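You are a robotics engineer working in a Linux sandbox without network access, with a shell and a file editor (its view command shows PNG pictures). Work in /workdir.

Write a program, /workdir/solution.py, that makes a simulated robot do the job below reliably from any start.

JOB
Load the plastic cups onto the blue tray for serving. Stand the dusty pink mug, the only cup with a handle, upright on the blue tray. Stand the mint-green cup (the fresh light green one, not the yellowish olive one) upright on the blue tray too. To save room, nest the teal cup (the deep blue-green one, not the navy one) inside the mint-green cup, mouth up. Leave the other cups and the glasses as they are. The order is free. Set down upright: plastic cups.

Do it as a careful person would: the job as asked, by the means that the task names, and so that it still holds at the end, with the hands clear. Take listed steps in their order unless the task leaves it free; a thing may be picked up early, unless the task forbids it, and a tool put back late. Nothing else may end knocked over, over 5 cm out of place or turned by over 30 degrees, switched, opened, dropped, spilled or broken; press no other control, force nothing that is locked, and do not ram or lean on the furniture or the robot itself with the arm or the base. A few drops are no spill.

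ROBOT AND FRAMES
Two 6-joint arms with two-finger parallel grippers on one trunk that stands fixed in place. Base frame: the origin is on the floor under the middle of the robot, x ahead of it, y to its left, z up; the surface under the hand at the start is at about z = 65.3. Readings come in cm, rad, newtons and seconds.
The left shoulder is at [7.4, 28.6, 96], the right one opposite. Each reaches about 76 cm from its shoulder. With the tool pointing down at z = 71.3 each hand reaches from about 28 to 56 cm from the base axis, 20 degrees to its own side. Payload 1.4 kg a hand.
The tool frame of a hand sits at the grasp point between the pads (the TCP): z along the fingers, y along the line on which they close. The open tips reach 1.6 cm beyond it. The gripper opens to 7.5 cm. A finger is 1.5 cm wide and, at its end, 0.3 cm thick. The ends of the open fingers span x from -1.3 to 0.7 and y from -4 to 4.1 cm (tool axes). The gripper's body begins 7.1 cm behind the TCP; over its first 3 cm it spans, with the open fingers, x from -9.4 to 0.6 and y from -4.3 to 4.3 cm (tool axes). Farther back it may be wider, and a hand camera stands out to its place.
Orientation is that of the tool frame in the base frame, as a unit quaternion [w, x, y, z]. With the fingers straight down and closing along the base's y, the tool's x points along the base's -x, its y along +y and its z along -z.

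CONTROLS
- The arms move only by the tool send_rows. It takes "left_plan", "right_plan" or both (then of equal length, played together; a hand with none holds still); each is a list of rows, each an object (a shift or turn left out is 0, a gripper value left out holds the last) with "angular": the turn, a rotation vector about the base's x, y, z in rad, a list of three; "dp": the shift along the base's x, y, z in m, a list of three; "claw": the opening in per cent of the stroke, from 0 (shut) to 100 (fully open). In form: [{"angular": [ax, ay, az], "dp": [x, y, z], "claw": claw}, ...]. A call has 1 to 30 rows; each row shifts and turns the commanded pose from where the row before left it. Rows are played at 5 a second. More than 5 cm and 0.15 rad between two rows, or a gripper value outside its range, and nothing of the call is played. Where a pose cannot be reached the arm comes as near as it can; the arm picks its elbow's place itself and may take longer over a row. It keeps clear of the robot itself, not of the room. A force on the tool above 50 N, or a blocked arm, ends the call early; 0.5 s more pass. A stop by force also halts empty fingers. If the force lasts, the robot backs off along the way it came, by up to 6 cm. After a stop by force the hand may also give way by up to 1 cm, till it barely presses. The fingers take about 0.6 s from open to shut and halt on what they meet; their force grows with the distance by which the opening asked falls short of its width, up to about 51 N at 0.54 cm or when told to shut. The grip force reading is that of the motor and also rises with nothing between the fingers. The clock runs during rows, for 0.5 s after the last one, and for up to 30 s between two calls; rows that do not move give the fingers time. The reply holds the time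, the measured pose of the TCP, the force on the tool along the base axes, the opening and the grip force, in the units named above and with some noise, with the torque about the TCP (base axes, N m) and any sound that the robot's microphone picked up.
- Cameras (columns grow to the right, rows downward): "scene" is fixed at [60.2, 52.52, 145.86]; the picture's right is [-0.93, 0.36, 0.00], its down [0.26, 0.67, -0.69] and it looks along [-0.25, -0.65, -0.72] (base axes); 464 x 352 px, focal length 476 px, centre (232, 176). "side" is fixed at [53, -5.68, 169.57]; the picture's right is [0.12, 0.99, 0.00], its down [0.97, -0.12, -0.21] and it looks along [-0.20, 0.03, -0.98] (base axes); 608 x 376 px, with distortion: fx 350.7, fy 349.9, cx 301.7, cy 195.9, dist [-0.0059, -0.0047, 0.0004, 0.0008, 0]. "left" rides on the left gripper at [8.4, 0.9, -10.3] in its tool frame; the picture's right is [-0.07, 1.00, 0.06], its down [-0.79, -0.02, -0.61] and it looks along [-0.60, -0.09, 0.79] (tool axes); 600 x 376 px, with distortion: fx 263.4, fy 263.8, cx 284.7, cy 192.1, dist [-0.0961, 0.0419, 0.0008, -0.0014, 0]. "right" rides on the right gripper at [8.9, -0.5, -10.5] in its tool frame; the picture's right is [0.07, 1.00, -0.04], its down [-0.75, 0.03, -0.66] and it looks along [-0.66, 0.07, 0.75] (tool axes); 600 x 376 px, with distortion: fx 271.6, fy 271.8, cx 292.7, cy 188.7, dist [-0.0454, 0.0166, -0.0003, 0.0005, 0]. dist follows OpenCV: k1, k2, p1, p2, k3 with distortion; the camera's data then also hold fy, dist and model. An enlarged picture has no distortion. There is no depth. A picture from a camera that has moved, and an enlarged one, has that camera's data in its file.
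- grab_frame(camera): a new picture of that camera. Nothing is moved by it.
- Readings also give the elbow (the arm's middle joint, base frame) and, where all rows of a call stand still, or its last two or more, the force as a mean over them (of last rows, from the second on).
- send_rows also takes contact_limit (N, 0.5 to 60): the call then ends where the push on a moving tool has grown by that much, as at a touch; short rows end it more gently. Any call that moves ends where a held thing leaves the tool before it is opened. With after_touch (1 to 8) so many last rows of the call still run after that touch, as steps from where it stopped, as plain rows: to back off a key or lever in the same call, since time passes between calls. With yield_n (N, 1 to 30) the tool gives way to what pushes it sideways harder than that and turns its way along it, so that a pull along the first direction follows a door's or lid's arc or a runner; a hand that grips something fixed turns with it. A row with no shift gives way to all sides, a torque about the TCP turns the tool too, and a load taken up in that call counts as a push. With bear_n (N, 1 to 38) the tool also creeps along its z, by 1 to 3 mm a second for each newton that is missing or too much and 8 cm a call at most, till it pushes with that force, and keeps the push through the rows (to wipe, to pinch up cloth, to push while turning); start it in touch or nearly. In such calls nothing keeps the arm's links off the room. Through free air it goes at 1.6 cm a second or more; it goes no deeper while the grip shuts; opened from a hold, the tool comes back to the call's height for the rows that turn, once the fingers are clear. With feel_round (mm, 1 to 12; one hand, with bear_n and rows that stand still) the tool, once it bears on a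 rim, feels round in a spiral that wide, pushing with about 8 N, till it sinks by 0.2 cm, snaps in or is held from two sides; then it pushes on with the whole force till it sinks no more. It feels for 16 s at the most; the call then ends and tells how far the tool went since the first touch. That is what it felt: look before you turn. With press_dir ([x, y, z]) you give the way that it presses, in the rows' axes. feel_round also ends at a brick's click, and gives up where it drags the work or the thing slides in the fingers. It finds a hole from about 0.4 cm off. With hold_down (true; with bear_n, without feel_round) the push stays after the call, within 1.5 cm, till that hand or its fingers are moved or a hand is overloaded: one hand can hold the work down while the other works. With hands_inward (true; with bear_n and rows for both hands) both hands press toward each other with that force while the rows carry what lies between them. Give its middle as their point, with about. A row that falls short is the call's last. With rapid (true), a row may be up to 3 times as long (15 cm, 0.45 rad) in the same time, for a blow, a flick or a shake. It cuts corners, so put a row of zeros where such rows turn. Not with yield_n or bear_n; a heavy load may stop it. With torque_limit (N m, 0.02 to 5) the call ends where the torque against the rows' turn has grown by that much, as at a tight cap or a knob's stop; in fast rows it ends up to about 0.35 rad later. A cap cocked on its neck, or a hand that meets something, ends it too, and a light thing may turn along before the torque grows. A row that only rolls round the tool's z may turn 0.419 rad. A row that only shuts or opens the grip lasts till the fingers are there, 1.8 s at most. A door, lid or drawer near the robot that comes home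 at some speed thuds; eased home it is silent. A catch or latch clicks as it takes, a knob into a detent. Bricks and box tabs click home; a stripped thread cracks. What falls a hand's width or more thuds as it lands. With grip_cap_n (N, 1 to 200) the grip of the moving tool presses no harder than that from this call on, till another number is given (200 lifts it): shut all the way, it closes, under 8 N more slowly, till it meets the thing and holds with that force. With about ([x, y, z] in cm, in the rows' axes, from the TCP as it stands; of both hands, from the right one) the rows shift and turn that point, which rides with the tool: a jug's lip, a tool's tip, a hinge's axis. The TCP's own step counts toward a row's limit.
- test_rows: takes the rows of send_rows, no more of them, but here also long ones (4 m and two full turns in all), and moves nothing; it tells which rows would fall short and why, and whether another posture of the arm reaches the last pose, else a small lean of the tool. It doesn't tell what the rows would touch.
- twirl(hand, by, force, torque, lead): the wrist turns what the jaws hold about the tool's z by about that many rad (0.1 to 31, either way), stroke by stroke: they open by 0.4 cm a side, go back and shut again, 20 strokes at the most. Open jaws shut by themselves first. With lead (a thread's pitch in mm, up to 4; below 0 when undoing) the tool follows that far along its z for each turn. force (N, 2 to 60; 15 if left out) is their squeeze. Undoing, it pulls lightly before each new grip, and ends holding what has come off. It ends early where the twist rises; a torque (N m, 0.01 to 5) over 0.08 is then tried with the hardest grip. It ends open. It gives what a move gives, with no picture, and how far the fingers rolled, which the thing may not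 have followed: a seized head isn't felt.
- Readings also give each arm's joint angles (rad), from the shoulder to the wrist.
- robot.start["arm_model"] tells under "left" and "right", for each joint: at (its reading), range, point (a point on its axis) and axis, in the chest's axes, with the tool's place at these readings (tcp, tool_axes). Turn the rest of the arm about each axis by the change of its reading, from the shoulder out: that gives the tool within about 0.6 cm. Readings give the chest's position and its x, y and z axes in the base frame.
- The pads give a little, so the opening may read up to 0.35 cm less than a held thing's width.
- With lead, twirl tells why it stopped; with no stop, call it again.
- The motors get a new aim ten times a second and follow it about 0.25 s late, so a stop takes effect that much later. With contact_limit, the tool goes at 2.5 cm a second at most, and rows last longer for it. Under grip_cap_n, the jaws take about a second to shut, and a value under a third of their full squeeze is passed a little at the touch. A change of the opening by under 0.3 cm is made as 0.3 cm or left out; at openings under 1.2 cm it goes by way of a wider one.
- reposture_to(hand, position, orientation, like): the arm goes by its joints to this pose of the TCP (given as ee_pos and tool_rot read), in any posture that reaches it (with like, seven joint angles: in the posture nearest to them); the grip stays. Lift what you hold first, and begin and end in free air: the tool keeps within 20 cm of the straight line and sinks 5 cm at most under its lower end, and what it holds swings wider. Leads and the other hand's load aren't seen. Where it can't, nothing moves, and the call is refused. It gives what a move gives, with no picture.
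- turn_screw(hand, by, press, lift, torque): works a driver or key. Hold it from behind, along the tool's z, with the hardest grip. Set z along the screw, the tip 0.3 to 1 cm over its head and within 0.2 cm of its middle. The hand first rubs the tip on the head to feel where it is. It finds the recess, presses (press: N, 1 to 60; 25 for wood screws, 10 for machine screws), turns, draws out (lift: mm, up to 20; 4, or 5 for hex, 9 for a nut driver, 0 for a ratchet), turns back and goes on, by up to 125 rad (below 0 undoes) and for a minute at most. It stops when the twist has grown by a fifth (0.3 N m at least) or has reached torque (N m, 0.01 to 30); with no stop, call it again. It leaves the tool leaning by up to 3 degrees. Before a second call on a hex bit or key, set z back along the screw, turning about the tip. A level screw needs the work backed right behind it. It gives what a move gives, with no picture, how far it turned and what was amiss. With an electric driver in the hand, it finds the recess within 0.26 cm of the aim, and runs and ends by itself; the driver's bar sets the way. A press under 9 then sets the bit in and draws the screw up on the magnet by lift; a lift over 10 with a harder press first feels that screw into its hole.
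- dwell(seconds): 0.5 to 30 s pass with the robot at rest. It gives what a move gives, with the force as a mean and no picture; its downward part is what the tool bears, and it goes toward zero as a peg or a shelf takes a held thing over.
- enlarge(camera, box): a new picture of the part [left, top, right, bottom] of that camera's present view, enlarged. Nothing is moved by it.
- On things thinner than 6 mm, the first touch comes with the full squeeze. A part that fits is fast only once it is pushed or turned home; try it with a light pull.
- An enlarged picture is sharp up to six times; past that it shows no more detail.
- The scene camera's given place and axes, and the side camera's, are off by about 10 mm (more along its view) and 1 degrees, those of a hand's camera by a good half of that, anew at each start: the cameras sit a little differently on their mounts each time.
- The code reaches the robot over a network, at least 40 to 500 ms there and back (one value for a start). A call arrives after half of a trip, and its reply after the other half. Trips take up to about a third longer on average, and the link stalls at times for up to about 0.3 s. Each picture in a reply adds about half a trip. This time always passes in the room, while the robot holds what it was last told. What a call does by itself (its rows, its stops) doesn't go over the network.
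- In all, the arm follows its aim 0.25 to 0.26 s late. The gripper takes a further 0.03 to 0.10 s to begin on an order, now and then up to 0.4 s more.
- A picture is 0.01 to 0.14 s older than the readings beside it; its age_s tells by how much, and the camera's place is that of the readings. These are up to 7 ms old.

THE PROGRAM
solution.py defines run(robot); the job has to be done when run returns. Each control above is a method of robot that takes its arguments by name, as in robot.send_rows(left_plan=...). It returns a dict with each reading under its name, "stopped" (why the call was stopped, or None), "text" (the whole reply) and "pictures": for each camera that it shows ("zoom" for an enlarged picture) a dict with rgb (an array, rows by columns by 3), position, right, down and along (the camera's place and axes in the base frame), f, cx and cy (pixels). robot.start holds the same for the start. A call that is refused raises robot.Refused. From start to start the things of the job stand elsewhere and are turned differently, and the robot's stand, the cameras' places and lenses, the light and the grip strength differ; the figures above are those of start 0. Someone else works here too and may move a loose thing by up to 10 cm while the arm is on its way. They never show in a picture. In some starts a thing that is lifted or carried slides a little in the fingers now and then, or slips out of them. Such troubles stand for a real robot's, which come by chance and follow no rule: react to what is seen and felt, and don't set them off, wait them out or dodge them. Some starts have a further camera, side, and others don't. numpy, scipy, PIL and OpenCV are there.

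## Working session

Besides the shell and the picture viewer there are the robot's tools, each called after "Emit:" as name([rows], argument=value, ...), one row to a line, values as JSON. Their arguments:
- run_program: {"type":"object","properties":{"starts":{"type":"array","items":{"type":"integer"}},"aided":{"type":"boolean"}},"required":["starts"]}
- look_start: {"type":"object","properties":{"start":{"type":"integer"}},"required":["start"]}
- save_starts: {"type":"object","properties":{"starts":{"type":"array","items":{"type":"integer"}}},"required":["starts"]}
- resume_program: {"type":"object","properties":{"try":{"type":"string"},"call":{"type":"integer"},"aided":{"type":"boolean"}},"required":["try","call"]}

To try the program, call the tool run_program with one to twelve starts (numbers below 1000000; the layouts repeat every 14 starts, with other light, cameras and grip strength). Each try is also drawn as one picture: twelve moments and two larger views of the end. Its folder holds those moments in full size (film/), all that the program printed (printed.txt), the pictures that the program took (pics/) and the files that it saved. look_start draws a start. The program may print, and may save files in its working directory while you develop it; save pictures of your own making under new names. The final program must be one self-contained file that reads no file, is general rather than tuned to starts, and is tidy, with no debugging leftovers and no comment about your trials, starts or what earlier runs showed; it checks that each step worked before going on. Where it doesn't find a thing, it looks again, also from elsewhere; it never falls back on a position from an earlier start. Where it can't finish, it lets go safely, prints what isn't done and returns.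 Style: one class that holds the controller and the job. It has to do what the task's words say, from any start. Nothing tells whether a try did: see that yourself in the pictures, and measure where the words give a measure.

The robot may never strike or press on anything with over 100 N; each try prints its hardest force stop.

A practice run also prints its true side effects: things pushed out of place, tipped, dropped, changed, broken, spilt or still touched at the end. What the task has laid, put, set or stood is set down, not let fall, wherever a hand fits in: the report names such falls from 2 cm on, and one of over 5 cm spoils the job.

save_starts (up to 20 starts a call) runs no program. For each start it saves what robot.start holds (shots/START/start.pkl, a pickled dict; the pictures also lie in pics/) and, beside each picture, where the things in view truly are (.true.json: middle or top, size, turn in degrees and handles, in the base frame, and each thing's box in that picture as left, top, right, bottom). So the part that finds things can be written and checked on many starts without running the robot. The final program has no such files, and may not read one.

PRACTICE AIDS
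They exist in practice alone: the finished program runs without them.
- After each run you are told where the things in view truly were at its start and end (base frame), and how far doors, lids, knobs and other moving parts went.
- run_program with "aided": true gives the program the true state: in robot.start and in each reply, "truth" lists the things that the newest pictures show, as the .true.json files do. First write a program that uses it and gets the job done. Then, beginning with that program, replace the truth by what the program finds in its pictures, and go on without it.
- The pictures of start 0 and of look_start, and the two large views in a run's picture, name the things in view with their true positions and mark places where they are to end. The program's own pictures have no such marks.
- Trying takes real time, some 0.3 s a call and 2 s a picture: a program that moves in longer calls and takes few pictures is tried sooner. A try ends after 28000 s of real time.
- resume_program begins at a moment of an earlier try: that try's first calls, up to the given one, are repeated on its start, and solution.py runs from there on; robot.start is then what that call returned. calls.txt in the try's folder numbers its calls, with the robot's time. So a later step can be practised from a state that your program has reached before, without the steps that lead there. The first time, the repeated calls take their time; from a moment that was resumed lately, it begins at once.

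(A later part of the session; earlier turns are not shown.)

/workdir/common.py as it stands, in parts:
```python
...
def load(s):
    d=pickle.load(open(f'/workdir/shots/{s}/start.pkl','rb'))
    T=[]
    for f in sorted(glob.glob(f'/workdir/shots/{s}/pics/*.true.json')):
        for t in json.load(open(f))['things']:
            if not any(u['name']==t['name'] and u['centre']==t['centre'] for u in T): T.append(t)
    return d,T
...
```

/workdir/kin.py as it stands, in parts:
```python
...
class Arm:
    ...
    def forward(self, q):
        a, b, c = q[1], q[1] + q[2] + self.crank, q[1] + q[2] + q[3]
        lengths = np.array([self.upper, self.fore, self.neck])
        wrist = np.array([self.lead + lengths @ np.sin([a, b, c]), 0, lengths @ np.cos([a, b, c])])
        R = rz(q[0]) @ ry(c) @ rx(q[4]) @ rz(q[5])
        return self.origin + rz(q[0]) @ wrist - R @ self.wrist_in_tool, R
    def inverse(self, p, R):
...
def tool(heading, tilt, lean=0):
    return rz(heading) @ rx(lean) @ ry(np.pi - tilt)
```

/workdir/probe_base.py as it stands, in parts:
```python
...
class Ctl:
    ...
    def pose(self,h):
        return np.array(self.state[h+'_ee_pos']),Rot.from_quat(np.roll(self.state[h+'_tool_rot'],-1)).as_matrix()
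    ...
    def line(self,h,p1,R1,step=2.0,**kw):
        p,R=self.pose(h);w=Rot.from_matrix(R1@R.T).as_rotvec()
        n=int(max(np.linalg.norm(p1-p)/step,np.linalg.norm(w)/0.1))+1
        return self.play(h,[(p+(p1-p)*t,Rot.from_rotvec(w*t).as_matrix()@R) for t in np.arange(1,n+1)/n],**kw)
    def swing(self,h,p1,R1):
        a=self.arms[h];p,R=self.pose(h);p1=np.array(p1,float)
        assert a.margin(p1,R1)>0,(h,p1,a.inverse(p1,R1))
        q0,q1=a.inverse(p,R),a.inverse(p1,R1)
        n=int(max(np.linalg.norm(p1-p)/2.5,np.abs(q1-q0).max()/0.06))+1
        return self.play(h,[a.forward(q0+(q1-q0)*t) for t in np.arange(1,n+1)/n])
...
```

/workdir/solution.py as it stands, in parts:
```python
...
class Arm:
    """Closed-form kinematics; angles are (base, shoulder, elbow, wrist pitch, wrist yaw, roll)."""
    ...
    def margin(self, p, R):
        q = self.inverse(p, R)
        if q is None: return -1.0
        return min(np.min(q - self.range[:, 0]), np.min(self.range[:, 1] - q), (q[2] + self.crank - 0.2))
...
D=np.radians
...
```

```bash
cd /workdir; cat > sh.py <<'E'
import sys,re
run,pat,idx=sys.argv[1],sys.argv[2],[int(c) for c in sys.argv[3]]
for l in open(f'runs/{run}/printed.txt'):
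    if re.search(pat,l):
        if ' F [' in l:
            a=l.split(' F [')[0];t=eval(l[l.index('[(['):]);print(re.sub(' +',' ',a),*[t[i] for i in idx])
        else: print(re.sub(r'np.float64|array|(?<=\.\d)\d+','',l.strip())[:130])
E
python3 sh.py 006_start17 'STOP|== mint|^mint (up|hover|near|in|shut)' 2; for s in 18 22 23; do python3 sh.py 006_start$s 'STOP|== teal|^teal (hover|in|shut|lift|high)' 3; done;  python3 sh.py 006_start21 'STOP|^mint (hover|in|high|over|low|down|left)|^teal (in|high|over|open)' 123; python3 sh.py 006_start19 'STOP|== teal|^teal (shut|lift|high|over|open)|^down' 23
```

```text
== mint left -1 10 ((5.0), -120, ([26.6,  3.0, 89.4])) ((5.0), -108, ([49.0, 16.2, 89.4]))
mint up 60 [26.66 3.12 89.48] w 2.99 ([29.1, 1.0, 70.5], 0)
mint hover 64 [26.69 2.96 82. ] w 2.99 ([29.1, 1.0, 70.5], 0)
mint near 65 [26.71 2.94 78.3 ] w 2.99 ([23.7, 9.1, 70.5], 0)
mint in 69 [25.22 5.2 76.89] w 2.99 ([23.7, 9.1, 70.5], 0)
mint shut 71 [24.63 6.07 76.64] w 0.0 ([23.7, 9.2, 70.5], 0)
== teal left -1 10 ((5.0), -120, ([21.2,  4.2, 87.0])) ((2.6), -114, ([45.1, 13.4, 87.0]))
teal hover 116 [21.37 4.12 82.82] w 3.0 ([23.6, 2.3, 68.6], 0)
teal in 121 [21.37 4.12 82.82] w 3.0 ([23.6, 2.3, 68.6], 0)
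teal shut 124 [21.3 4.06 82.67] w 0.0 ([23.6, 2.3, 68.6], 0)
teal lift 126 [21.31 4.13 81.09] w 0.0 ([23.6, 2.3, 68.6], 0)
teal high 128 [21.15 4.59 86.28] w 0.0 ([23.6, 2.3, 68.6], 0)
== teal left -1 10 ((5.0), -120, ([25.4, -7.0, 86.6])) ((2.5), -120, ([45.8, -0.5, 86.6]))
teal hover 114 [25.39 -7. 79.43] w 3.0 ([27.7, -9.0, 68.8], 0)
teal in 121 [25.57 -7.13 74.5 ] w 3.02 ([27.7, -9.1, 68.8], 0)
teal shut 123 [26.24 -7.87 74.2 ] w 0.0 ([29.7, -10.8, 68.8], 0)
teal lift 125 [25.77 -7.38 74.27] w 0.0 ([29.4, -10.5, 68.9], 6)
teal high 128 [24.14 -5.3 83.07] w 0.0 ([29.6, -11.1, 68.8], 0)
== teal left -1 10 ((5.0), -120, ([23.7,  2.5, 92.8])) ((2.8), -102, ([50.1, 16.8, 92.8]))
teal hover 95 [23.83 2.79 85.01] w 3.02 ([26.3, 0.5, 73.2], 0)
teal in 100 [23.8 2.59 80.27] w 3.02 ([26.3, 0.5, 73.2], 0)
teal shut 102 [23.69 2.59 80.13] w 0.0 ([26.3, 0.5, 73.2], 0)
teal lift 103 [23.56 2.88 80.12] w 0.0 ([26.3, 0.5, 73.2], 0)
teal high 105 [23.79 2.73 92.46] w 0.0 ([26.3, 0.5, 73.2], 0)
mint hover 70 [34.56 -4.97 82.55] w 3.0 ([55.9, 8.4, 67.7], 0) ([37.6, -5.1, 71.3], 0) ([51.8, -14.4, 71.3], 0)
mint in 74 [34.49 -4.93 75.31] w 3.0 ([55.9, 8.4, 67.7], 0) ([37.6, -5.1, 71.3], 0) ([51.8, -14.4, 71.3], 0)
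mint high 84 [34.77 -5.09 89.99] w 0.58 ([56.0, 8.7, 67.7], 0) ([38.1, -5.3, 86.2], 2) ([51.8, -14.4, 71.3], 0)
mint over 88 [45.46 7.18 91.08] w 0.58 ([56.0, 8.7, 67.7], 0) ([47.5, 5.1, 87.5], 3) ([51.8, -14.4, 71.3], 0)
mint low 92 [45.29 7.56 77.41] w 0.58 ([56.0, 8.7, 67.7], 0) ([47.3, 5.6, 73.7], 2) ([51.8, -14.4, 71.3], 0)
mint down 96 [45.62 7.23 75.48] w 0.58 ([56.0, 8.7, 67.7], 0) ([47.8, 5.5, 71.7], 2) ([51.8, -14.4, 71.3], 0)
mint left 102 [45.3 7.64 88.87] w 2.28 ([56.0, 8.7, 67.7], 0) ([47.7, 5.5, 71.6], 0) ([51.8, -14.4, 71.3], 0)
teal in 128 [ 48.75 -15.44 75.06] w 3.0 ([56.0, 8.7, 67.7], 0) ([47.7, 5.5, 71.6], 0) ([51.8, -14.4, 71.3], 0)
teal high 138 [ 49.07 -15.43 89.98] w 0.46 ([56.0, 8.7, 67.7], 0) ([47.7, 5.5, 71.6], 0) ([51.8, -14.2, 86.2], 2)
teal over 142 [45.4 3.94 91.12] w 0.46 ([56.0, 8.7, 67.7], 0) ([47.7, 5.5, 71.6], 0) ([47.9, 6.0, 87.4], 4)
teal open 167 [45.38 3.24 78.09] w 2.26 ([56.0, 8.7, 67.7], 0) ([47.9, 5.8, 71.6], 0) ([47.9, 5.8, 74.4], 0)
== teal left -1 10 ((5.0), -90, ([44.5,  1.1, 89.0])) ((2.6), -108, ([53.4, 13.6, 89.0]))
teal shut 134 [44.47 1.24 74.05] w 0.51 ([56.2, 12.2, 70.5], 0) ([47.3, 0.9, 70.2], 2)
teal lift 137 [43.74 1.85 75.42] w 0.51 ([56.2, 12.2, 70.5], 0) ([46.4, 1.6, 71.4], 1)
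teal high 140 [44.81 1. 89.16] w 0.51 ([56.2, 12.2, 70.5], 0) ([47.6, 0.6, 85.2], 1)
teal over 144 [53.34 13.13 90.11] w 0.51 ([56.2, 12.2, 70.5], 0) ([55.9, 11.7, 86.5], 3)
down6 157 [53.83 13.59 84.12] w 0.51 ([56.2, 12.2, 70.5], 0) ([56.3, 12.2, 80.4], 2)
down4 161 [53.57 13.66 81.58] w 0.45 ([56.2, 12.4, 70.6], 3) ([56.3, 12.7, 77.3], 4)
down2 163 [53.77 13.57 79.8 ] w 0.45 ([56.5, 12.7, 70.5], 0) ([56.6, 12.6, 75.6], 4)
down1 165 [53.72 13.64 78.71] w 0.45 ([56.6, 12.7, 70.5], 0) ([56.5, 12.6, 74.5], 4)
down0 168 [53.67 13.58 77.71] w 0.45 ([56.5, 12.8, 70.6], 3) ([56.4, 12.6, 73.5], 3)
teal open 170 [53.69 13.51 77.85] w 2.24 ([57.0, 12.7, 70.6], 3) ([57.0, 12.5, 73.5], 4)
```

```bash
cd /workdir; cat kin.py probe_base.py > solution.py; cat >> solution.py <<'E'
def run(robot):
    import sys;sys.stdout=open('out.txt','w');np.set_printoptions(precision=1,suppress=True,linewidth=150)
    c=Ctl(robot);D=np.radians;h='right';a=c.arms[h];cmd=list(c.pose(h))
    def rows(p,R,poses):
        o=[]
        for p1,R1 in poses:
            o.append({'dp':((p1-p)/100).tolist(),'angular':Rot.from_matrix(R1@R.T).as_rotvec().tolist()});p,R=p1,R1
        return o
    def to(p1,R1,step=1.,tag=''):
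        p,R=cmd;p1=np.array(p1,float);w=Rot.from_matrix(R1@R.T).as_rotvec();n=int(max(np.linalg.norm(p1-p)/step,np.linalg.norm(w)/0.1))+1
        q0=a.inverse(*c.pose(h))
        c.state=robot.send_rows(right_plan=rows(p,R,[(p+(p1-p)*t,Rot.from_rotvec(w*t).as_matrix()@R) for t in np.arange(1,n+1)/n])+[{}]*2);cmd[:]=p1,R1
        q=a.inverse(*c.pose(h));print(p1-p,'err',c.pose(h)[0]-p1,'moved',((q-q0)*1000).astype(int),'lag',((a.inverse(p1,R1)-q)*1000).round().astype(int))
    to([cmd[0][0],cmd[0][1],100],cmd[1]);R=tool(0,D(30));to([56,-20,96],R,2)
    for d in ([0,0,3],[0,0,3],[0,0,-1],[0,0,-1],[0,0,-1],[0,0,-3],[0,0,1],[0,0,1],[0,0,1],[0,3,0],[0,-3,0],[-3,0,0],[3,0,0],[-20,0,0],[0,0,4],[0,0,-4],[0,4,0],[0,-4,0],[4,0,0]): to(cmd[0]+d,R)
    for hd,t in ((0,10),(60,10),(90,10),(120,10)):
        for x in (20,24):
            R=tool(D(hd),D(t));r=robot.test_rows(right_plan=rows(*cmd,[(np.array([x,0,z]),R) for z in range(98,70,-1)]))
            print('T',hd,x,r['text'][:230])
    sys.stdout.flush()
E
```

```text
(no output)
```

Emit:
run_program(starts=[16,20], aided=true)

```text
start 16: the program ran to its end; ended at 46 s after 29 calls; force stops 0; side effects: none; picture: runs/007_start16/film.png
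truly, at the start (base frame, cm): mug middle [73.4, -6.7, 77.7], turned -179.0 degrees; tray middle [62.3, 15.2, 73.4], turned 89.0 degrees; mint plastic cup middle [46.1, -1.1, 77.5], turned -107.0 degrees; plastic cup middle [29.6, -6.9, 77.5], turned 25.0 degrees; faceted glass middle [37.8, 5.4, 78.3], turned 36.0 degrees; slim glass middle [38.5, 15.4, 79.3], turned -17.0 degrees; floral glass middle [38.0, 23.9, 78.7], turned 33.0 degrees; plain highball glass middle [32.0, 31.6, 79.1], turned -17.0 degrees; plastic cup middle [43.5, -10.4, 77.5], turned -67.0 degrees; short glass middle [33.7, 39.5, 76.8], turned 94.0 degrees; pale grey plastic cup middle [57.9, -6.1, 77.5], turned 104.0 degrees; navy plastic cup middle [52.5, -16.0, 77.5], turned -122.0 degrees; olive plastic cup middle [59.7, -25.1, 77.5], turned -124.0 degrees
truly, at the end (base frame, cm): mug middle [73.4, -6.7, 77.7], turned -179.0 degrees; tray middle [62.3, 15.2, 73.4], turned 89.0 degrees; mint plastic cup middle [46.1, -1.1, 77.5], turned -107.0 degrees; plastic cup middle [29.6, -6.9, 77.5], turned 25.0 degrees; plastic cup middle [43.5, -10.4, 77.5], turned -67.0 degrees; navy plastic cup middle [52.5, -16.0, 77.5], turned -122.0 degrees; faceted glass middle [37.8, 5.4, 78.3], turned 36.0 degrees; slim glass middle [38.5, 15.4, 79.3], turned -17.0 degrees; olive plastic cup middle [59.7, -25.1, 77.5], turned -124.0 degrees; floral glass middle [38.0, 23.9, 78.7], turned 33.0 degrees; pale grey plastic cup middle [57.9, -6.1, 77.5], turned 104.0 degrees; plain highball glass middle [32.0, 31.6, 79.1], turned -17.0 degrees; dark grey plastic cup middle [68.7, -14.3, 77.5], turned 93.0 degrees; short glass middle [33.7, 39.5, 76.8], turned 94.0 degrees

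start 20: the program ran to its end; ended at 44 s after 29 calls; force stops 0; side effects: none; picture: runs/007_start20/film.png
truly, at the start (base frame, cm): mug middle [67.6, -9.8, 72.2], turned 19.0 degrees; tray middle [63.4, 6.6, 68.1], turned 93.0 degrees; mint plastic cup middle [47.3, -9.7, 71.6], turned -101.0 degrees; plastic cup middle [28.5, -9.3, 71.6], turned 175.0 degrees; plastic cup middle [45.9, -18.0, 71.6], turned -66.0 degrees; navy plastic cup middle [51.9, -26.1, 71.6], turned -96.0 degrees; slim glass middle [38.3, 5.7, 73.6], turned -35.0 degrees; faceted glass middle [39.0, -1.7, 72.7], turned 95.0 degrees; plain highball glass middle [34.6, 20.1, 73.5], turned -16.0 degrees; floral glass middle [40.3, 13.2, 73.1], turned 34.0 degrees; pale grey plastic cup middle [54.9, -15.9, 71.6], turned 123.0 degrees; olive plastic cup middle [59.6, -31.0, 71.6], turned -19.0 degrees; short glass middle [35.6, 27.4, 71.3], turned 116.0 degrees; dark grey plastic cup middle [67.7, -24.5, 71.6], turned 77.0 degrees; short glass middle [39.5, 36.1, 71.3], turned 104.0 degrees
truly, at the end (base frame, cm): mug middle [67.6, -9.8, 72.2], turned 19.0 degrees; tray middle [63.4, 6.6, 68.1], turned 93.0 degrees; mint plastic cup middle [47.3, -9.7, 71.6], turned -101.0 degrees; plastic cup middle [28.5, -9.3, 71.6], turned 175.0 degrees; plastic cup middle [45.9, -18.0, 71.6], turned -66.0 degrees; navy plastic cup middle [51.9, -26.1, 71.6], turned -96.0 degrees; slim glass middle [38.3, 5.7, 73.6], turned -35.0 degrees; pale grey plastic cup middle [54.9, -15.9, 71.6], turned 123.0 degrees; plain highball glass middle [34.6, 20.1, 73.5], turned -16.0 degrees; floral glass middle [40.3, 13.2, 73.1], turned 34.0 degrees; faceted glass middle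 [39.0, -1.7, 72.7], turned 95.0 degrees; olive plastic cup middle [59.6, -31.0, 71.6], turned -19.0 degrees; short glass middle [35.6, 27.4, 71.3], turned 116.0 degrees; dark grey plastic cup middle [67.7, -24.5, 71.6], turned 77.0 degrees; short glass middle [39.5, 36.1, 71.3], turned 104.0 degrees
```

```bash
cd /workdir; cat runs/007_start16/out.txt | tr -s ' '; grep -v ^T runs/007_start20/out.txt | tr -s ' '
```

```text
[ 0. 0. -1.4] err [ 0. -0. 0.1] moved [ 0 0 51 -47 0 0] lag [ 0 -6 8 -7 0 0]
[29.1 25.2 -4. ] err [-0.3 -0.1 0.3] moved [ 752 531 -533 -517 98 718] lag [ 0 20 -23 8 2 4]
[0. 0. 3.] err [0.1 0. 0.5] moved [ 0 37 -186 142 0 0] lag [0 6 4 0 3 4]
[0. 0. 3.] err [ 0. -0. 0.4] moved [ 0 58 -219 161 0 1] lag [ 1 8 -3 6 3 3]
[ 0. 0. -1.] err [-0. -0. -0.6] moved [ 0 3 65 -37 0 0] lag [ 1 -22 19 -18 4 3]
[ 0. 0. -1.] err [ 0. 0. -0.6] moved [ 0 -20 77 -59 0 0] lag [ 0 -21 15 -13 3 3]
[ 0. 0. -1.] err [ 0. -0. -0.8] moved [ -1 -15 74 -56 -1 0] lag [ 2 -20 6 -6 4 4]
[ 0. 0. -3.] err [ 0.1 -0. -0.7] moved [ 0 -20 147 -132 1 1] lag [ 1 -23 16 -9 2 2]
[0. 0. 1.] err [ 0.1 0. -0.8] moved [ 0 -1 -31 30 -1 -1] lag [ 1 -16 -1 3 4 3]
[0. 0. 1.] err [ 0.1 0. -0.2] moved [ 0 0 -58 48 2 0] lag [ 0 -8 5 -1 2 4]
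[0. 0. 1.] err [0.1 0. 0.3] moved [ 0 0 -56 44 -1 1] lag [1 3 4 3 3 2]
[0. 3. 0.] err [0.1 0.1 0.5] moved [ 62 52 -97 51 30 52] lag [ 0 -2 20 -9 3 4]
[ 0. -3. 0.] err [ 0.1 0.1 -0.5] moved [-57 -27 77 -33 -15 -43] lag [ -5 -22 23 -15 -12 -6]
[-3. 0. 0.] err [ 0.1 -0.2 -0.5] moved [ 8 -151 244 -88 0 2] lag [ 2 -21 17 -14 -5 4]
[3. 0. 0.] err [0.1 0.1 0.4] moved [ -8 124 -223 69 0 -3] lag [ -4 5 3 3 -11 -5]
[-20. 0. 0.] err [ 0.3 0.1 -0.1] moved [ 151 -772 997 -191 61 127] lag [ 2 -15 10 2 3 7]
[0. 0. 4.] err [-0.1 0.1 -0.4] moved [ 2 0 -150 154 0 6] lag [-1 -3 -9 5 3 0]
[ 0. 0. -4.] err [0. 0. 0.] moved [ 0 -7 151 -145 2 -1] lag [ 0 -8 9 -8 0 1]
[0. 4. 0.] err [ 0.1 -0.1 -0.1] moved [124 61 -51 4 57 112] lag [ 4 1 -7 10 3 5]
[ 0. -4. 0.] err [0.2 0.1 0. ] moved [-117 -55 45 -3 -44 -103] lag [ -7 -15 15 -8 -12 -7]
[4. 0. 0.] err [-0.2 -0.1 -0.1] moved [ -51 125 -114 -19 -24 -45] lag [ -3 1 -3 -5 -10 -3]
T 0 20 right hand would fall short: row 4, 5, 6, 7, 8, 9, 10, 11, 12, 13, 14, 15, 16, 17, 18, 19, 20, 21, 22, 23, 24, 25, 26, 27, 28 (row 4: the arm would meet the other arm; short by 0.8 cm and 0.0 rad; no clear posture reaches the last
T 0 24 right hand would fall short: row 1, 2, 3, 4, 5, 6, 7, 8, 9, 10, 11, 12, 13, 14, 15, 16, 17, 18, 19, 20, 21, 22, 23, 24, 25, 26, 27, 28 (row 1: the arm would meet the other arm; short by 4.9 cm and 0.07 rad; no clear posture reache
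T 60 20 right hand would fall short: row 1, 2, 3, 4, 5, 6, 7, 8, 9, 10, 11, 12, 13, 14, 15, 16, 17, 18, 19, 20, 21, 22, 23, 24, 25, 26, 27, 28 (row 1: the arm would meet the other arm; short by 1.5 cm and 0.052 rad; no clear posture reach
T 60 24 right hand would fall short: row 1, 2, 3, 4, 5, 6, 7, 8, 9, 10, 11, 12, 13, 14, 15, 16, 17, 18, 19, 20, 21, 22, 23, 24, 25, 26, 27, 28 (row 1: the arm would meet the other arm; short by 5.3 cm and 0.227 rad; another posture of the
T 90 20 right hand would fall short: row 1, 2, 3, 4, 5, 6, 7, 8, 9, 10, 11, 12, 13, 14, 15, 16, 17, 18, 19, 20, 21, 22, 23, 24, 25, 26, 27, 28 (row 1: the arm would meet the other arm; short by 1.0 cm and 0.052 rad; no clear posture reach
T 90 24 right hand would fall short: row 1, 2, 3, 4, 5, 6, 7, 8, 9, 10, 11, 12, 13, 14, 15, 16, 17, 18, 19, 20, 21, 22, 23, 24, 25, 26, 27, 28 (row 1: the arm would meet the other arm; short by 5.3 cm and 0.332 rad; another posture of the
T 120 20 right hand would fall short: row 1, 2, 3, 4, 5, 6, 7, 8, 9, 10, 11, 12, 13, 14, 15, 16, 17, 18, 19, 20, 21, 22, 23, 24, 25, 26, 27, 28 (row 1: the arm would meet the other arm; short by 1.1 cm and 0.07 rad; no clear posture reache
T 120 24 right hand would fall short: row 1, 2, 3, 4, 5, 6, 7, 8, 9, 10, 11, 12, 13, 14, 15, 16, 17, 18, 19, 20, 21, 22, 23, 24, 25, 26, 27, 28 (row 1: the arm would meet the other arm; short by 4.0 cm and 0.332 rad; no clear posture reach
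[0. 0. 4.9] err [-0.1 -0. -0.3] moved [ 0 2 -184 189 0 -1] lag [-1 -4 -8 3 0 2]
[22.6 0.8 -4. ] err [-0.3 0.2 0.2] moved [ -58 402 -400 -518 109 -86] lag [-2 10 -7 -3 8 0]
[0. 0. 3.] err [-0.2 0.2 0.3] moved [ -1 17 -149 123 0 0] lag [ -1 16 -16 9 8 -1]
[0. 0. 3.] err [-0.2 0.2 0.3] moved [ 1 57 -222 165 0 1] lag [ -2 18 -19 10 8 -2]
[ 0. 0. -1.] err [-0.1 0.2 -0.3] moved [ 0 5 53 -35 0 0] lag [ -2 -14 15 -16 7 -1]
[ 0. 0. -1.] err [-0.1 0.2 -0.7] moved [ 0 -16 84 -62 1 0] lag [ -3 -17 5 -8 6 -1]
[ 0. 0. -1.] err [-0.2 0.2 -0.6] moved [ 0 -21 70 -52 -1 0] lag [-2 -9 -1 -6 7 -1]
[ 0. 0. -3.] err [-0. 0.2 -0.6] moved [ 0 -12 142 -129 0 0] lag [ -2 -20 15 -12 7 -1]
[0. 0. 1.] err [-0.1 0.2 -0.8] moved [ 0 -3 -26 30 0 0] lag [ -2 -12 -6 1 7 -1]
[0. 0. 1.] err [-0.1 0.2 -0.6] moved [ 0 -2 -41 36 0 0] lag [ -3 -1 -17 10 7 -1]
[0. 0. 1.] err [-0. 0.2 0.5] moved [ -1 0 -75 55 0 0] lag [-1 9 1 2 7 -1]
[0. 3. 0.] err [ 0. -0.1 0.5] moved [ 56 53 -93 51 29 45] lag [ 4 4 13 -10 8 9]
[ 0. -3. 0.] err [ 0. 0. -0.5] moved [-55 -27 83 -40 -16 -44] lag [ -2 -17 11 -10 -6 -2]
[-3. 0. 0.] err [ 0.1 -0.1 -0.6] moved [ 8 -145 234 -87 -1 3] lag [ 4 -21 14 -9 3 8]
[3. 0. 0.] err [0. 0.2 0.3] moved [ -6 123 -225 74 1 -2] lag [-5 5 1 4 -6 -3]
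[-20. 0. 0.] err [0.2 0.2 0. ] moved [ 154 -769 988 -183 65 133] lag [ -2 -16 17 -6 4 3]
[0. 0. 4.] err [-0. 0.1 -0.2] moved [ -2 -1 -150 151 -1 -1] lag [ 0 -4 -1 0 5 5]
[ 0. 0. -4.] err [0. 0.1 0.1] moved [ 0 -5 151 -142 0 1] lag [ 0 -10 17 -15 6 3]
[0. 4. 0.] err [-0. 0.1 0.1] moved [129 62 -54 8 60 116] lag [-2 -1 4 -2 5 3]
[ 0. -4. 0.] err [0.1 0.1 0.1] moved [-124 -60 56 -11 -48 -107] lag [ -6 -12 15 -12 -6 -5]
[4. 0. 0.] err [-0.3 -0. -0. ] moved [ -49 125 -113 -18 -25 -43] lag [ -3 4 -3 -10 -3 -3]
```

```bash
cd /workdir; cat kin.py probe_base.py > solution.py; cat >> solution.py <<'E'
def run(robot):
    import sys,re;sys.stdout=open('out.txt','w');np.set_printoptions(precision=2,suppress=True,linewidth=150)
    c=Ctl(robot);D=np.radians
    p,R=c.pose('left');c.line('left',np.array([p[0],p[1],100]),R);c.swing('left',[19,45,104],tool(D(50),D(20)))
    h='right';a=c.arms[h];cmd=list(c.pose(h))
    def rows(p,R,poses):
        o=[]
        for p1,R1 in poses:
            o.append({'dp':((p1-p)/100).tolist(),'angular':Rot.from_matrix(R1@R.T).as_rotvec().tolist()});p,R=p1,R1
        return o
    def to(p1,R1,step=1.,b=np.zeros(6),wait=1):
        p,R=c.pose(h);p1=np.array(p1,float);w=Rot.from_matrix(R1@R.T).as_rotvec();n=int(max(np.linalg.norm(p1-p)/step,np.linalg.norm(w)/0.1))+1
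        q=a.inverse(p,R);lead=a.inverse(*cmd)-q;P=[]
        for t in np.arange(1,n+1)/n:
            q1=a.inverse(p+(p1-p)*t,Rot.from_rotvec(w*t).as_matrix()@R);dq=q1-q;q=q1
            lead+=(np.sign(dq)*b-lead)*np.minimum(1,abs(dq)/.003);P.append(a.forward(q+lead))
        c.state=robot.send_rows(right_plan=rows(*cmd,P)+[{}]*wait);cmd[:]=P[-1]
        return c.pose(h)[0]-p1
    def fix(p1):
        e=p1-c.pose(h)[0];c.state=robot.send_rows(right_plan=[{'dp':(e/100).tolist()},{}]);cmd[0]=cmd[0]+e
        return c.pose(h)[0]-p1
    to([cmd[0][0],cmd[0][1],100],cmd[1]);R=tool(D(20),D(20));to([52,5,96],R,2)
    for b in ([0]*6,[0,.008,0,0,0,0],[0,.014,0,0,0,0],[.002,.012,.005,.003,.003,0],[.004,.014,.012,.008,.006,0]):
        P=np.array([52,5,84.]);to(P,R);E=[];E2=[];E3=[]
        for k,d in enumerate(([0,0,3],[0,0,3],[0,0,-2],[0,0,-2],[0,0,-2],[0,0,2],[1,0,0],[0,1,0],[-1,-1,0],[0,0,-2],[0,0,1],[.5,0,0],[0,.5,0],[-5,3,0],[5,-3,0],[0,0,-1])):
            P=P+d;E.append(to(P,R,.7,np.array(b)))
            if k%2: E2.append(to(P,R,.7,np.array(b)))
            else: E3.append(fix(P))
        print(b,*[(np.sqrt(np.mean(np.square(e),0)),abs(np.array(e)).max(0)) for e in(E,E2,E3)])
    to([40,-5,98],R,2)
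    for hd,t in ((0,10),(0,30),(60,10),(90,10),(120,10)):
        for x in (17,20,23,26):
            R=tool(D(hd),D(t));r=robot.test_rows(right_plan=rows(*cmd,[(np.array([x,0,z]),R) for z in range(99,70,-1)]))
            m=re.search(r'\(row (\d+): ([^;]*)',r['text'])
            print('T',hd,t,x,(100-int(m[1]),m[2][-24:]) if m else (r['text'][:40],list(r)[2]))
    sys.stdout.flush()
E
```

```text
(no output)
```

Emit:
run_program(starts=[19], aided=true)

```text
start 19: the program crashed; ended at 9 s after 3 calls; force stops 0; side effects: none; picture: runs/008_start19/film.png
truly, at the start (base frame, cm): mug middle [62.0, -6.6, 70.2], turned 99.0 degrees; tray middle [64.2, 14.6, 66.4], turned 88.0 degrees; mint plastic cup middle [32.0, 3.3, 70.1], turned -104.0 degrees; plastic cup middle [47.6, 0.6, 70.1], turned -24.0 degrees; slim glass middle [39.4, 15.7, 72.1], turned 26.0 degrees; faceted glass middle [42.5, 9.0, 71.2], turned 47.0 degrees; floral glass middle [43.5, 23.0, 71.6], turned 29.0 degrees; plain highball glass middle [33.6, 27.4, 72.0], turned -75.0 degrees; short glass middle [40.1, 33.8, 69.7], turned 115.0 degrees; plastic cup middle [46.0, -7.8, 70.1], turned -71.0 degrees; pale grey plastic cup middle [55.0, -3.5, 70.1], turned 89.0 degrees; navy plastic cup middle [51.1, -15.0, 70.1], turned -52.0 degrees; short glass middle [40.3, 44.2, 69.7], turned 152.0 degrees; olive plastic cup middle [59.8, -20.5, 70.1], turned -92.0 degrees
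truly, at the end (base frame, cm): mug middle [62.0, -6.6, 70.2], turned 99.0 degrees; tray middle [64.2, 14.6, 66.4], turned 88.0 degrees; mint plastic cup middle [32.0, 3.3, 70.1], turned -104.0 degrees; plastic cup middle [47.6, 0.6, 70.1], turned -24.0 degrees; plastic cup middle [46.0, -7.8, 70.1], turned -71.0 degrees; navy plastic cup middle [51.1, -15.0, 70.1], turned -52.0 degrees; faceted glass middle [42.5, 9.0, 71.2], turned 47.0 degrees; pale grey plastic cup middle [55.0, -3.5, 70.1], turned 89.0 degrees; plain highball glass middle [33.6, 27.4, 72.0], turned -75.0 degrees; short glass middle [40.3, 44.2, 69.7], turned 152.0 degrees; short glass middle [38.1, 54.5, 69.7], turned 147.0 degrees; slim glass middle [39.4, 15.7, 72.1], turned 26.0 degrees; olive plastic cup middle [59.8, -20.5, 70.1], turned -92.0 degrees; short glass middle [40.1, 33.8, 69.7], turned 115.0 degrees
Traceback (most recent call last):
  File "solution.py", line 118, in run
    to([cmd[0][0],cmd[0][1],100],cmd[1]);R=tool(D(20),D(20));to([52,5,96],R,2)
                                                             ~~^^^^^^^^^^^^^^^
  File "solution.py", line 111, in to
    q1=a.inverse(p+(p1-p)*t,Rot.from_rotvec(w*t).as_matrix()@R);dq=q1-q;q=q1
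                                                                   ~~^~
TypeError: unsupported operand type(s) for -: 'NoneType' and 'float'
```

```bash
cd /workdir; cat runs/008_start19/out.txt | tr -s ' ' | sed 's/array//g'
```

```text
(no output)
```

```bash
cd /workdir; sed -i 's/\[52,5,/[52,-4,/g' solution.py
```

```text
(no output)
```

Emit:
run_program(starts=[19], aided=true)

```text
start 19: the program crashed; ended at 9 s after 3 calls; force stops 0; side effects: none; picture: runs/009_start19/film.png
truly, at the start (base frame, cm): mug middle [62.0, -6.6, 70.2], turned 99.0 degrees; tray middle [64.2, 14.6, 66.4], turned 88.0 degrees; mint plastic cup middle [32.0, 3.3, 70.1], turned -104.0 degrees; plastic cup middle [47.6, 0.6, 70.1], turned -24.0 degrees; slim glass middle [39.4, 15.7, 72.1], turned 26.0 degrees; faceted glass middle [42.5, 9.0, 71.2], turned 47.0 degrees; floral glass middle [43.5, 23.0, 71.6], turned 29.0 degrees; plain highball glass middle [33.6, 27.4, 72.0], turned -75.0 degrees; short glass middle [40.1, 33.8, 69.7], turned 115.0 degrees; plastic cup middle [46.0, -7.8, 70.1], turned -71.0 degrees; pale grey plastic cup middle [55.0, -3.5, 70.1], turned 89.0 degrees; navy plastic cup middle [51.1, -15.0, 70.1], turned -52.0 degrees; short glass middle [40.3, 44.2, 69.7], turned 152.0 degrees; olive plastic cup middle [59.8, -20.5, 70.1], turned -92.0 degrees
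truly, at the end (base frame, cm): mug middle [62.0, -6.6, 70.2], turned 99.0 degrees; tray middle [64.2, 14.6, 66.4], turned 88.0 degrees; mint plastic cup middle [32.0, 3.3, 70.1], turned -104.0 degrees; plastic cup middle [47.6, 0.6, 70.1], turned -24.0 degrees; plastic cup middle [46.0, -7.8, 70.1], turned -71.0 degrees; navy plastic cup middle [51.1, -15.0, 70.1], turned -52.0 degrees; faceted glass middle [42.5, 9.0, 71.2], turned 47.0 degrees; pale grey plastic cup middle [55.0, -3.5, 70.1], turned 89.0 degrees; plain highball glass middle [33.6, 27.4, 72.0], turned -75.0 degrees; short glass middle [40.3, 44.2, 69.7], turned 152.0 degrees; short glass middle [38.1, 54.5, 69.7], turned 147.0 degrees; slim glass middle [39.4, 15.7, 72.1], turned 26.0 degrees; olive plastic cup middle [59.8, -20.5, 70.1], turned -92.0 degrees; short glass middle [40.1, 33.8, 69.7], turned 115.0 degrees
Traceback (most recent call last):
  File "solution.py", line 118, in run
    to([cmd[0][0],cmd[0][1],100],cmd[1]);R=tool(D(20),D(20));to([52,-4,96],R,2)
                                                             ~~^^^^^^^^^^^^^^^^
  File "solution.py", line 111, in to
    q1=a.inverse(p+(p1-p)*t,Rot.from_rotvec(w*t).as_matrix()@R);dq=q1-q;q=q1
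                                                                   ~~^~
TypeError: unsupported operand type(s) for -: 'NoneType' and 'float'
```

```bash
cd /workdir; cat runs/009_start19/out.txt | tr -s ' ' | sed 's/array//g'
```

```text
(no output)
```

```bash
cd /workdir; sed -i 's/\[52,-4,96/[50,-4,90/g; s/to(\[40,-5,98\]/to([38,-8,98]/' solution.py; python3 -c "
from vis0 import *
d,T=load(0);a=Arm(d['arm_model']['right'],np.array(d['chest position']));D=np.radians
for p in ([50,-4,90],[52,-4,90],[53,-3,86],[38,-8,98]): print(a.margin(np.array(p),tool(D(20),D(20))))"
```

```text
0.48968744303227213
0.27359839092731225
0.2714869694656625
0.5095365600604327
```

Emit:
run_program(starts=[19], aided=true)

```text
start 19: the program ran to its end; ended at 289 s after 190 calls; force stops 0; side effects: none; picture: runs/010_start19/film.png
truly, at the start (base frame, cm): mug middle [62.0, -6.6, 70.2], turned 99.0 degrees; tray middle [64.2, 14.6, 66.4], turned 88.0 degrees; mint plastic cup middle [32.0, 3.3, 70.1], turned -104.0 degrees; plastic cup middle [47.6, 0.6, 70.1], turned -24.0 degrees; slim glass middle [39.4, 15.7, 72.1], turned 26.0 degrees; faceted glass middle [42.5, 9.0, 71.2], turned 47.0 degrees; floral glass middle [43.5, 23.0, 71.6], turned 29.0 degrees; plain highball glass middle [33.6, 27.4, 72.0], turned -75.0 degrees; short glass middle [40.1, 33.8, 69.7], turned 115.0 degrees; plastic cup middle [46.0, -7.8, 70.1], turned -71.0 degrees; pale grey plastic cup middle [55.0, -3.5, 70.1], turned 89.0 degrees; navy plastic cup middle [51.1, -15.0, 70.1], turned -52.0 degrees; short glass middle [40.3, 44.2, 69.7], turned 152.0 degrees; olive plastic cup middle [59.8, -20.5, 70.1], turned -92.0 degrees
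truly, at the end (base frame, cm): mug middle [62.0, -6.6, 70.2], turned 99.0 degrees; tray middle [64.2, 14.6, 66.4], turned 88.0 degrees; mint plastic cup middle [32.0, 3.3, 70.1], turned -104.0 degrees; plastic cup middle [47.6, 0.6, 70.1], turned -24.0 degrees; plastic cup middle [46.0, -7.8, 70.1], turned -71.0 degrees; navy plastic cup middle [51.1, -15.0, 70.1], turned -52.0 degrees; pale grey plastic cup middle [55.0, -3.5, 70.1], turned 89.0 degrees; faceted glass middle [42.5, 9.0, 71.2], turned 47.0 degrees; slim glass middle [39.4, 15.7, 72.1], turned 26.0 degrees; olive plastic cup middle [59.8, -20.5, 70.1], turned -92.0 degrees; plain highball glass middle [33.6, 27.4, 72.0], turned -75.0 degrees; short glass middle [40.3, 44.2, 69.7], turned 152.0 degrees; short glass middle [38.1, 54.5, 69.7], turned 147.0 degrees; floral glass middle [43.5, 23.0, 71.6], turned 29.0 degrees; short glass middle [40.1, 33.8, 69.7], turned 115.0 degrees; dark grey plastic cup middle [70.3, -17.7, 70.1], turned 112.0 degrees
```

```bash
cd /workdir; cat runs/010_start19/out.txt | tr -s ' ' | sed 's/array//g'
```

```text
[0, 0, 0, 0, 0, 0] (([0.12, 0.1 , 0.51]), ([0.32, 0.19, 0.73])) (([0.12, 0.08, 0.54]), ([0.19, 0.14, 0.67])) (([0.15, 0.1 , 0.43]), ([0.31, 0.18, 0.97]))
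[0, 0.008, 0, 0, 0, 0] (([0.14, 0.1 , 0.33]), ([0.28, 0.19, 0.61])) (([0.11, 0.1 , 0.32]), ([0.25, 0.19, 0.61])) (([0.12, 0.09, 0.38]), ([0.23, 0.16, 0.77]))
[0, 0.014, 0, 0, 0, 0] (([0.13, 0.12, 0.32]), ([0.24, 0.27, 0.75])) (([0.14, 0.14, 0.29]), ([0.23, 0.27, 0.51])) (([0.1 , 0.08, 0.33]), ([0.28, 0.17, 0.9 ]))
[0.002, 0.012, 0.005, 0.003, 0.003, 0] (([0.1 , 0.07, 0.21]), ([0.22, 0.12, 0.49])) (([0.08, 0.06, 0.21]), ([0.13, 0.1 , 0.35])) (([0.1 , 0.07, 0.31]), ([0.17, 0.12, 0.61]))
[0.004, 0.014, 0.012, 0.008, 0.006, 0] (([0.14, 0.14, 0.24]), ([0.25, 0.27, 0.58])) (([0.21, 0.12, 0.24]), ([0.46, 0.27, 0.59])) (([0.15, 0.09, 0.44]), ([0.27, 0.15, 0.78]))
T 0 10 17 (86, "ld meet the robot's body")
T 0 10 20 (76, "ld meet the robot's body")
T 0 10 23 (76, "ld meet the robot's body")
T 0 10 26 (76, "ld meet the robot's body")
T 0 30 17 (85, "ld meet the robot's body")
T 0 30 20 (80, "ld meet the robot's body")
T 0 30 23 (80, "ld meet the robot's body")
T 0 30 26 (80, "ld meet the robot's body")
T 60 10 17 (87, "ld meet the robot's body")
T 60 10 20 (87, "ld meet the robot's body")
T 60 10 23 ('every row is in reach', 'every row is in reach')
T 60 10 26 ('every row is in reach', 'every row is in reach')
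T 90 10 17 (87, "ld meet the robot's body")
T 90 10 20 (87, "ld meet the robot's body")
T 90 10 23 ('every row is in reach', 'every row is in reach')
T 90 10 26 ('every row is in reach', 'every row is in reach')
T 120 10 17 (87, "ld meet the robot's body")
T 120 10 20 (87, "ld meet the robot's body")
T 120 10 23 (81, "ld meet the robot's body")
T 120 10 26 ('every row is in reach', 'every row is in reach')
```

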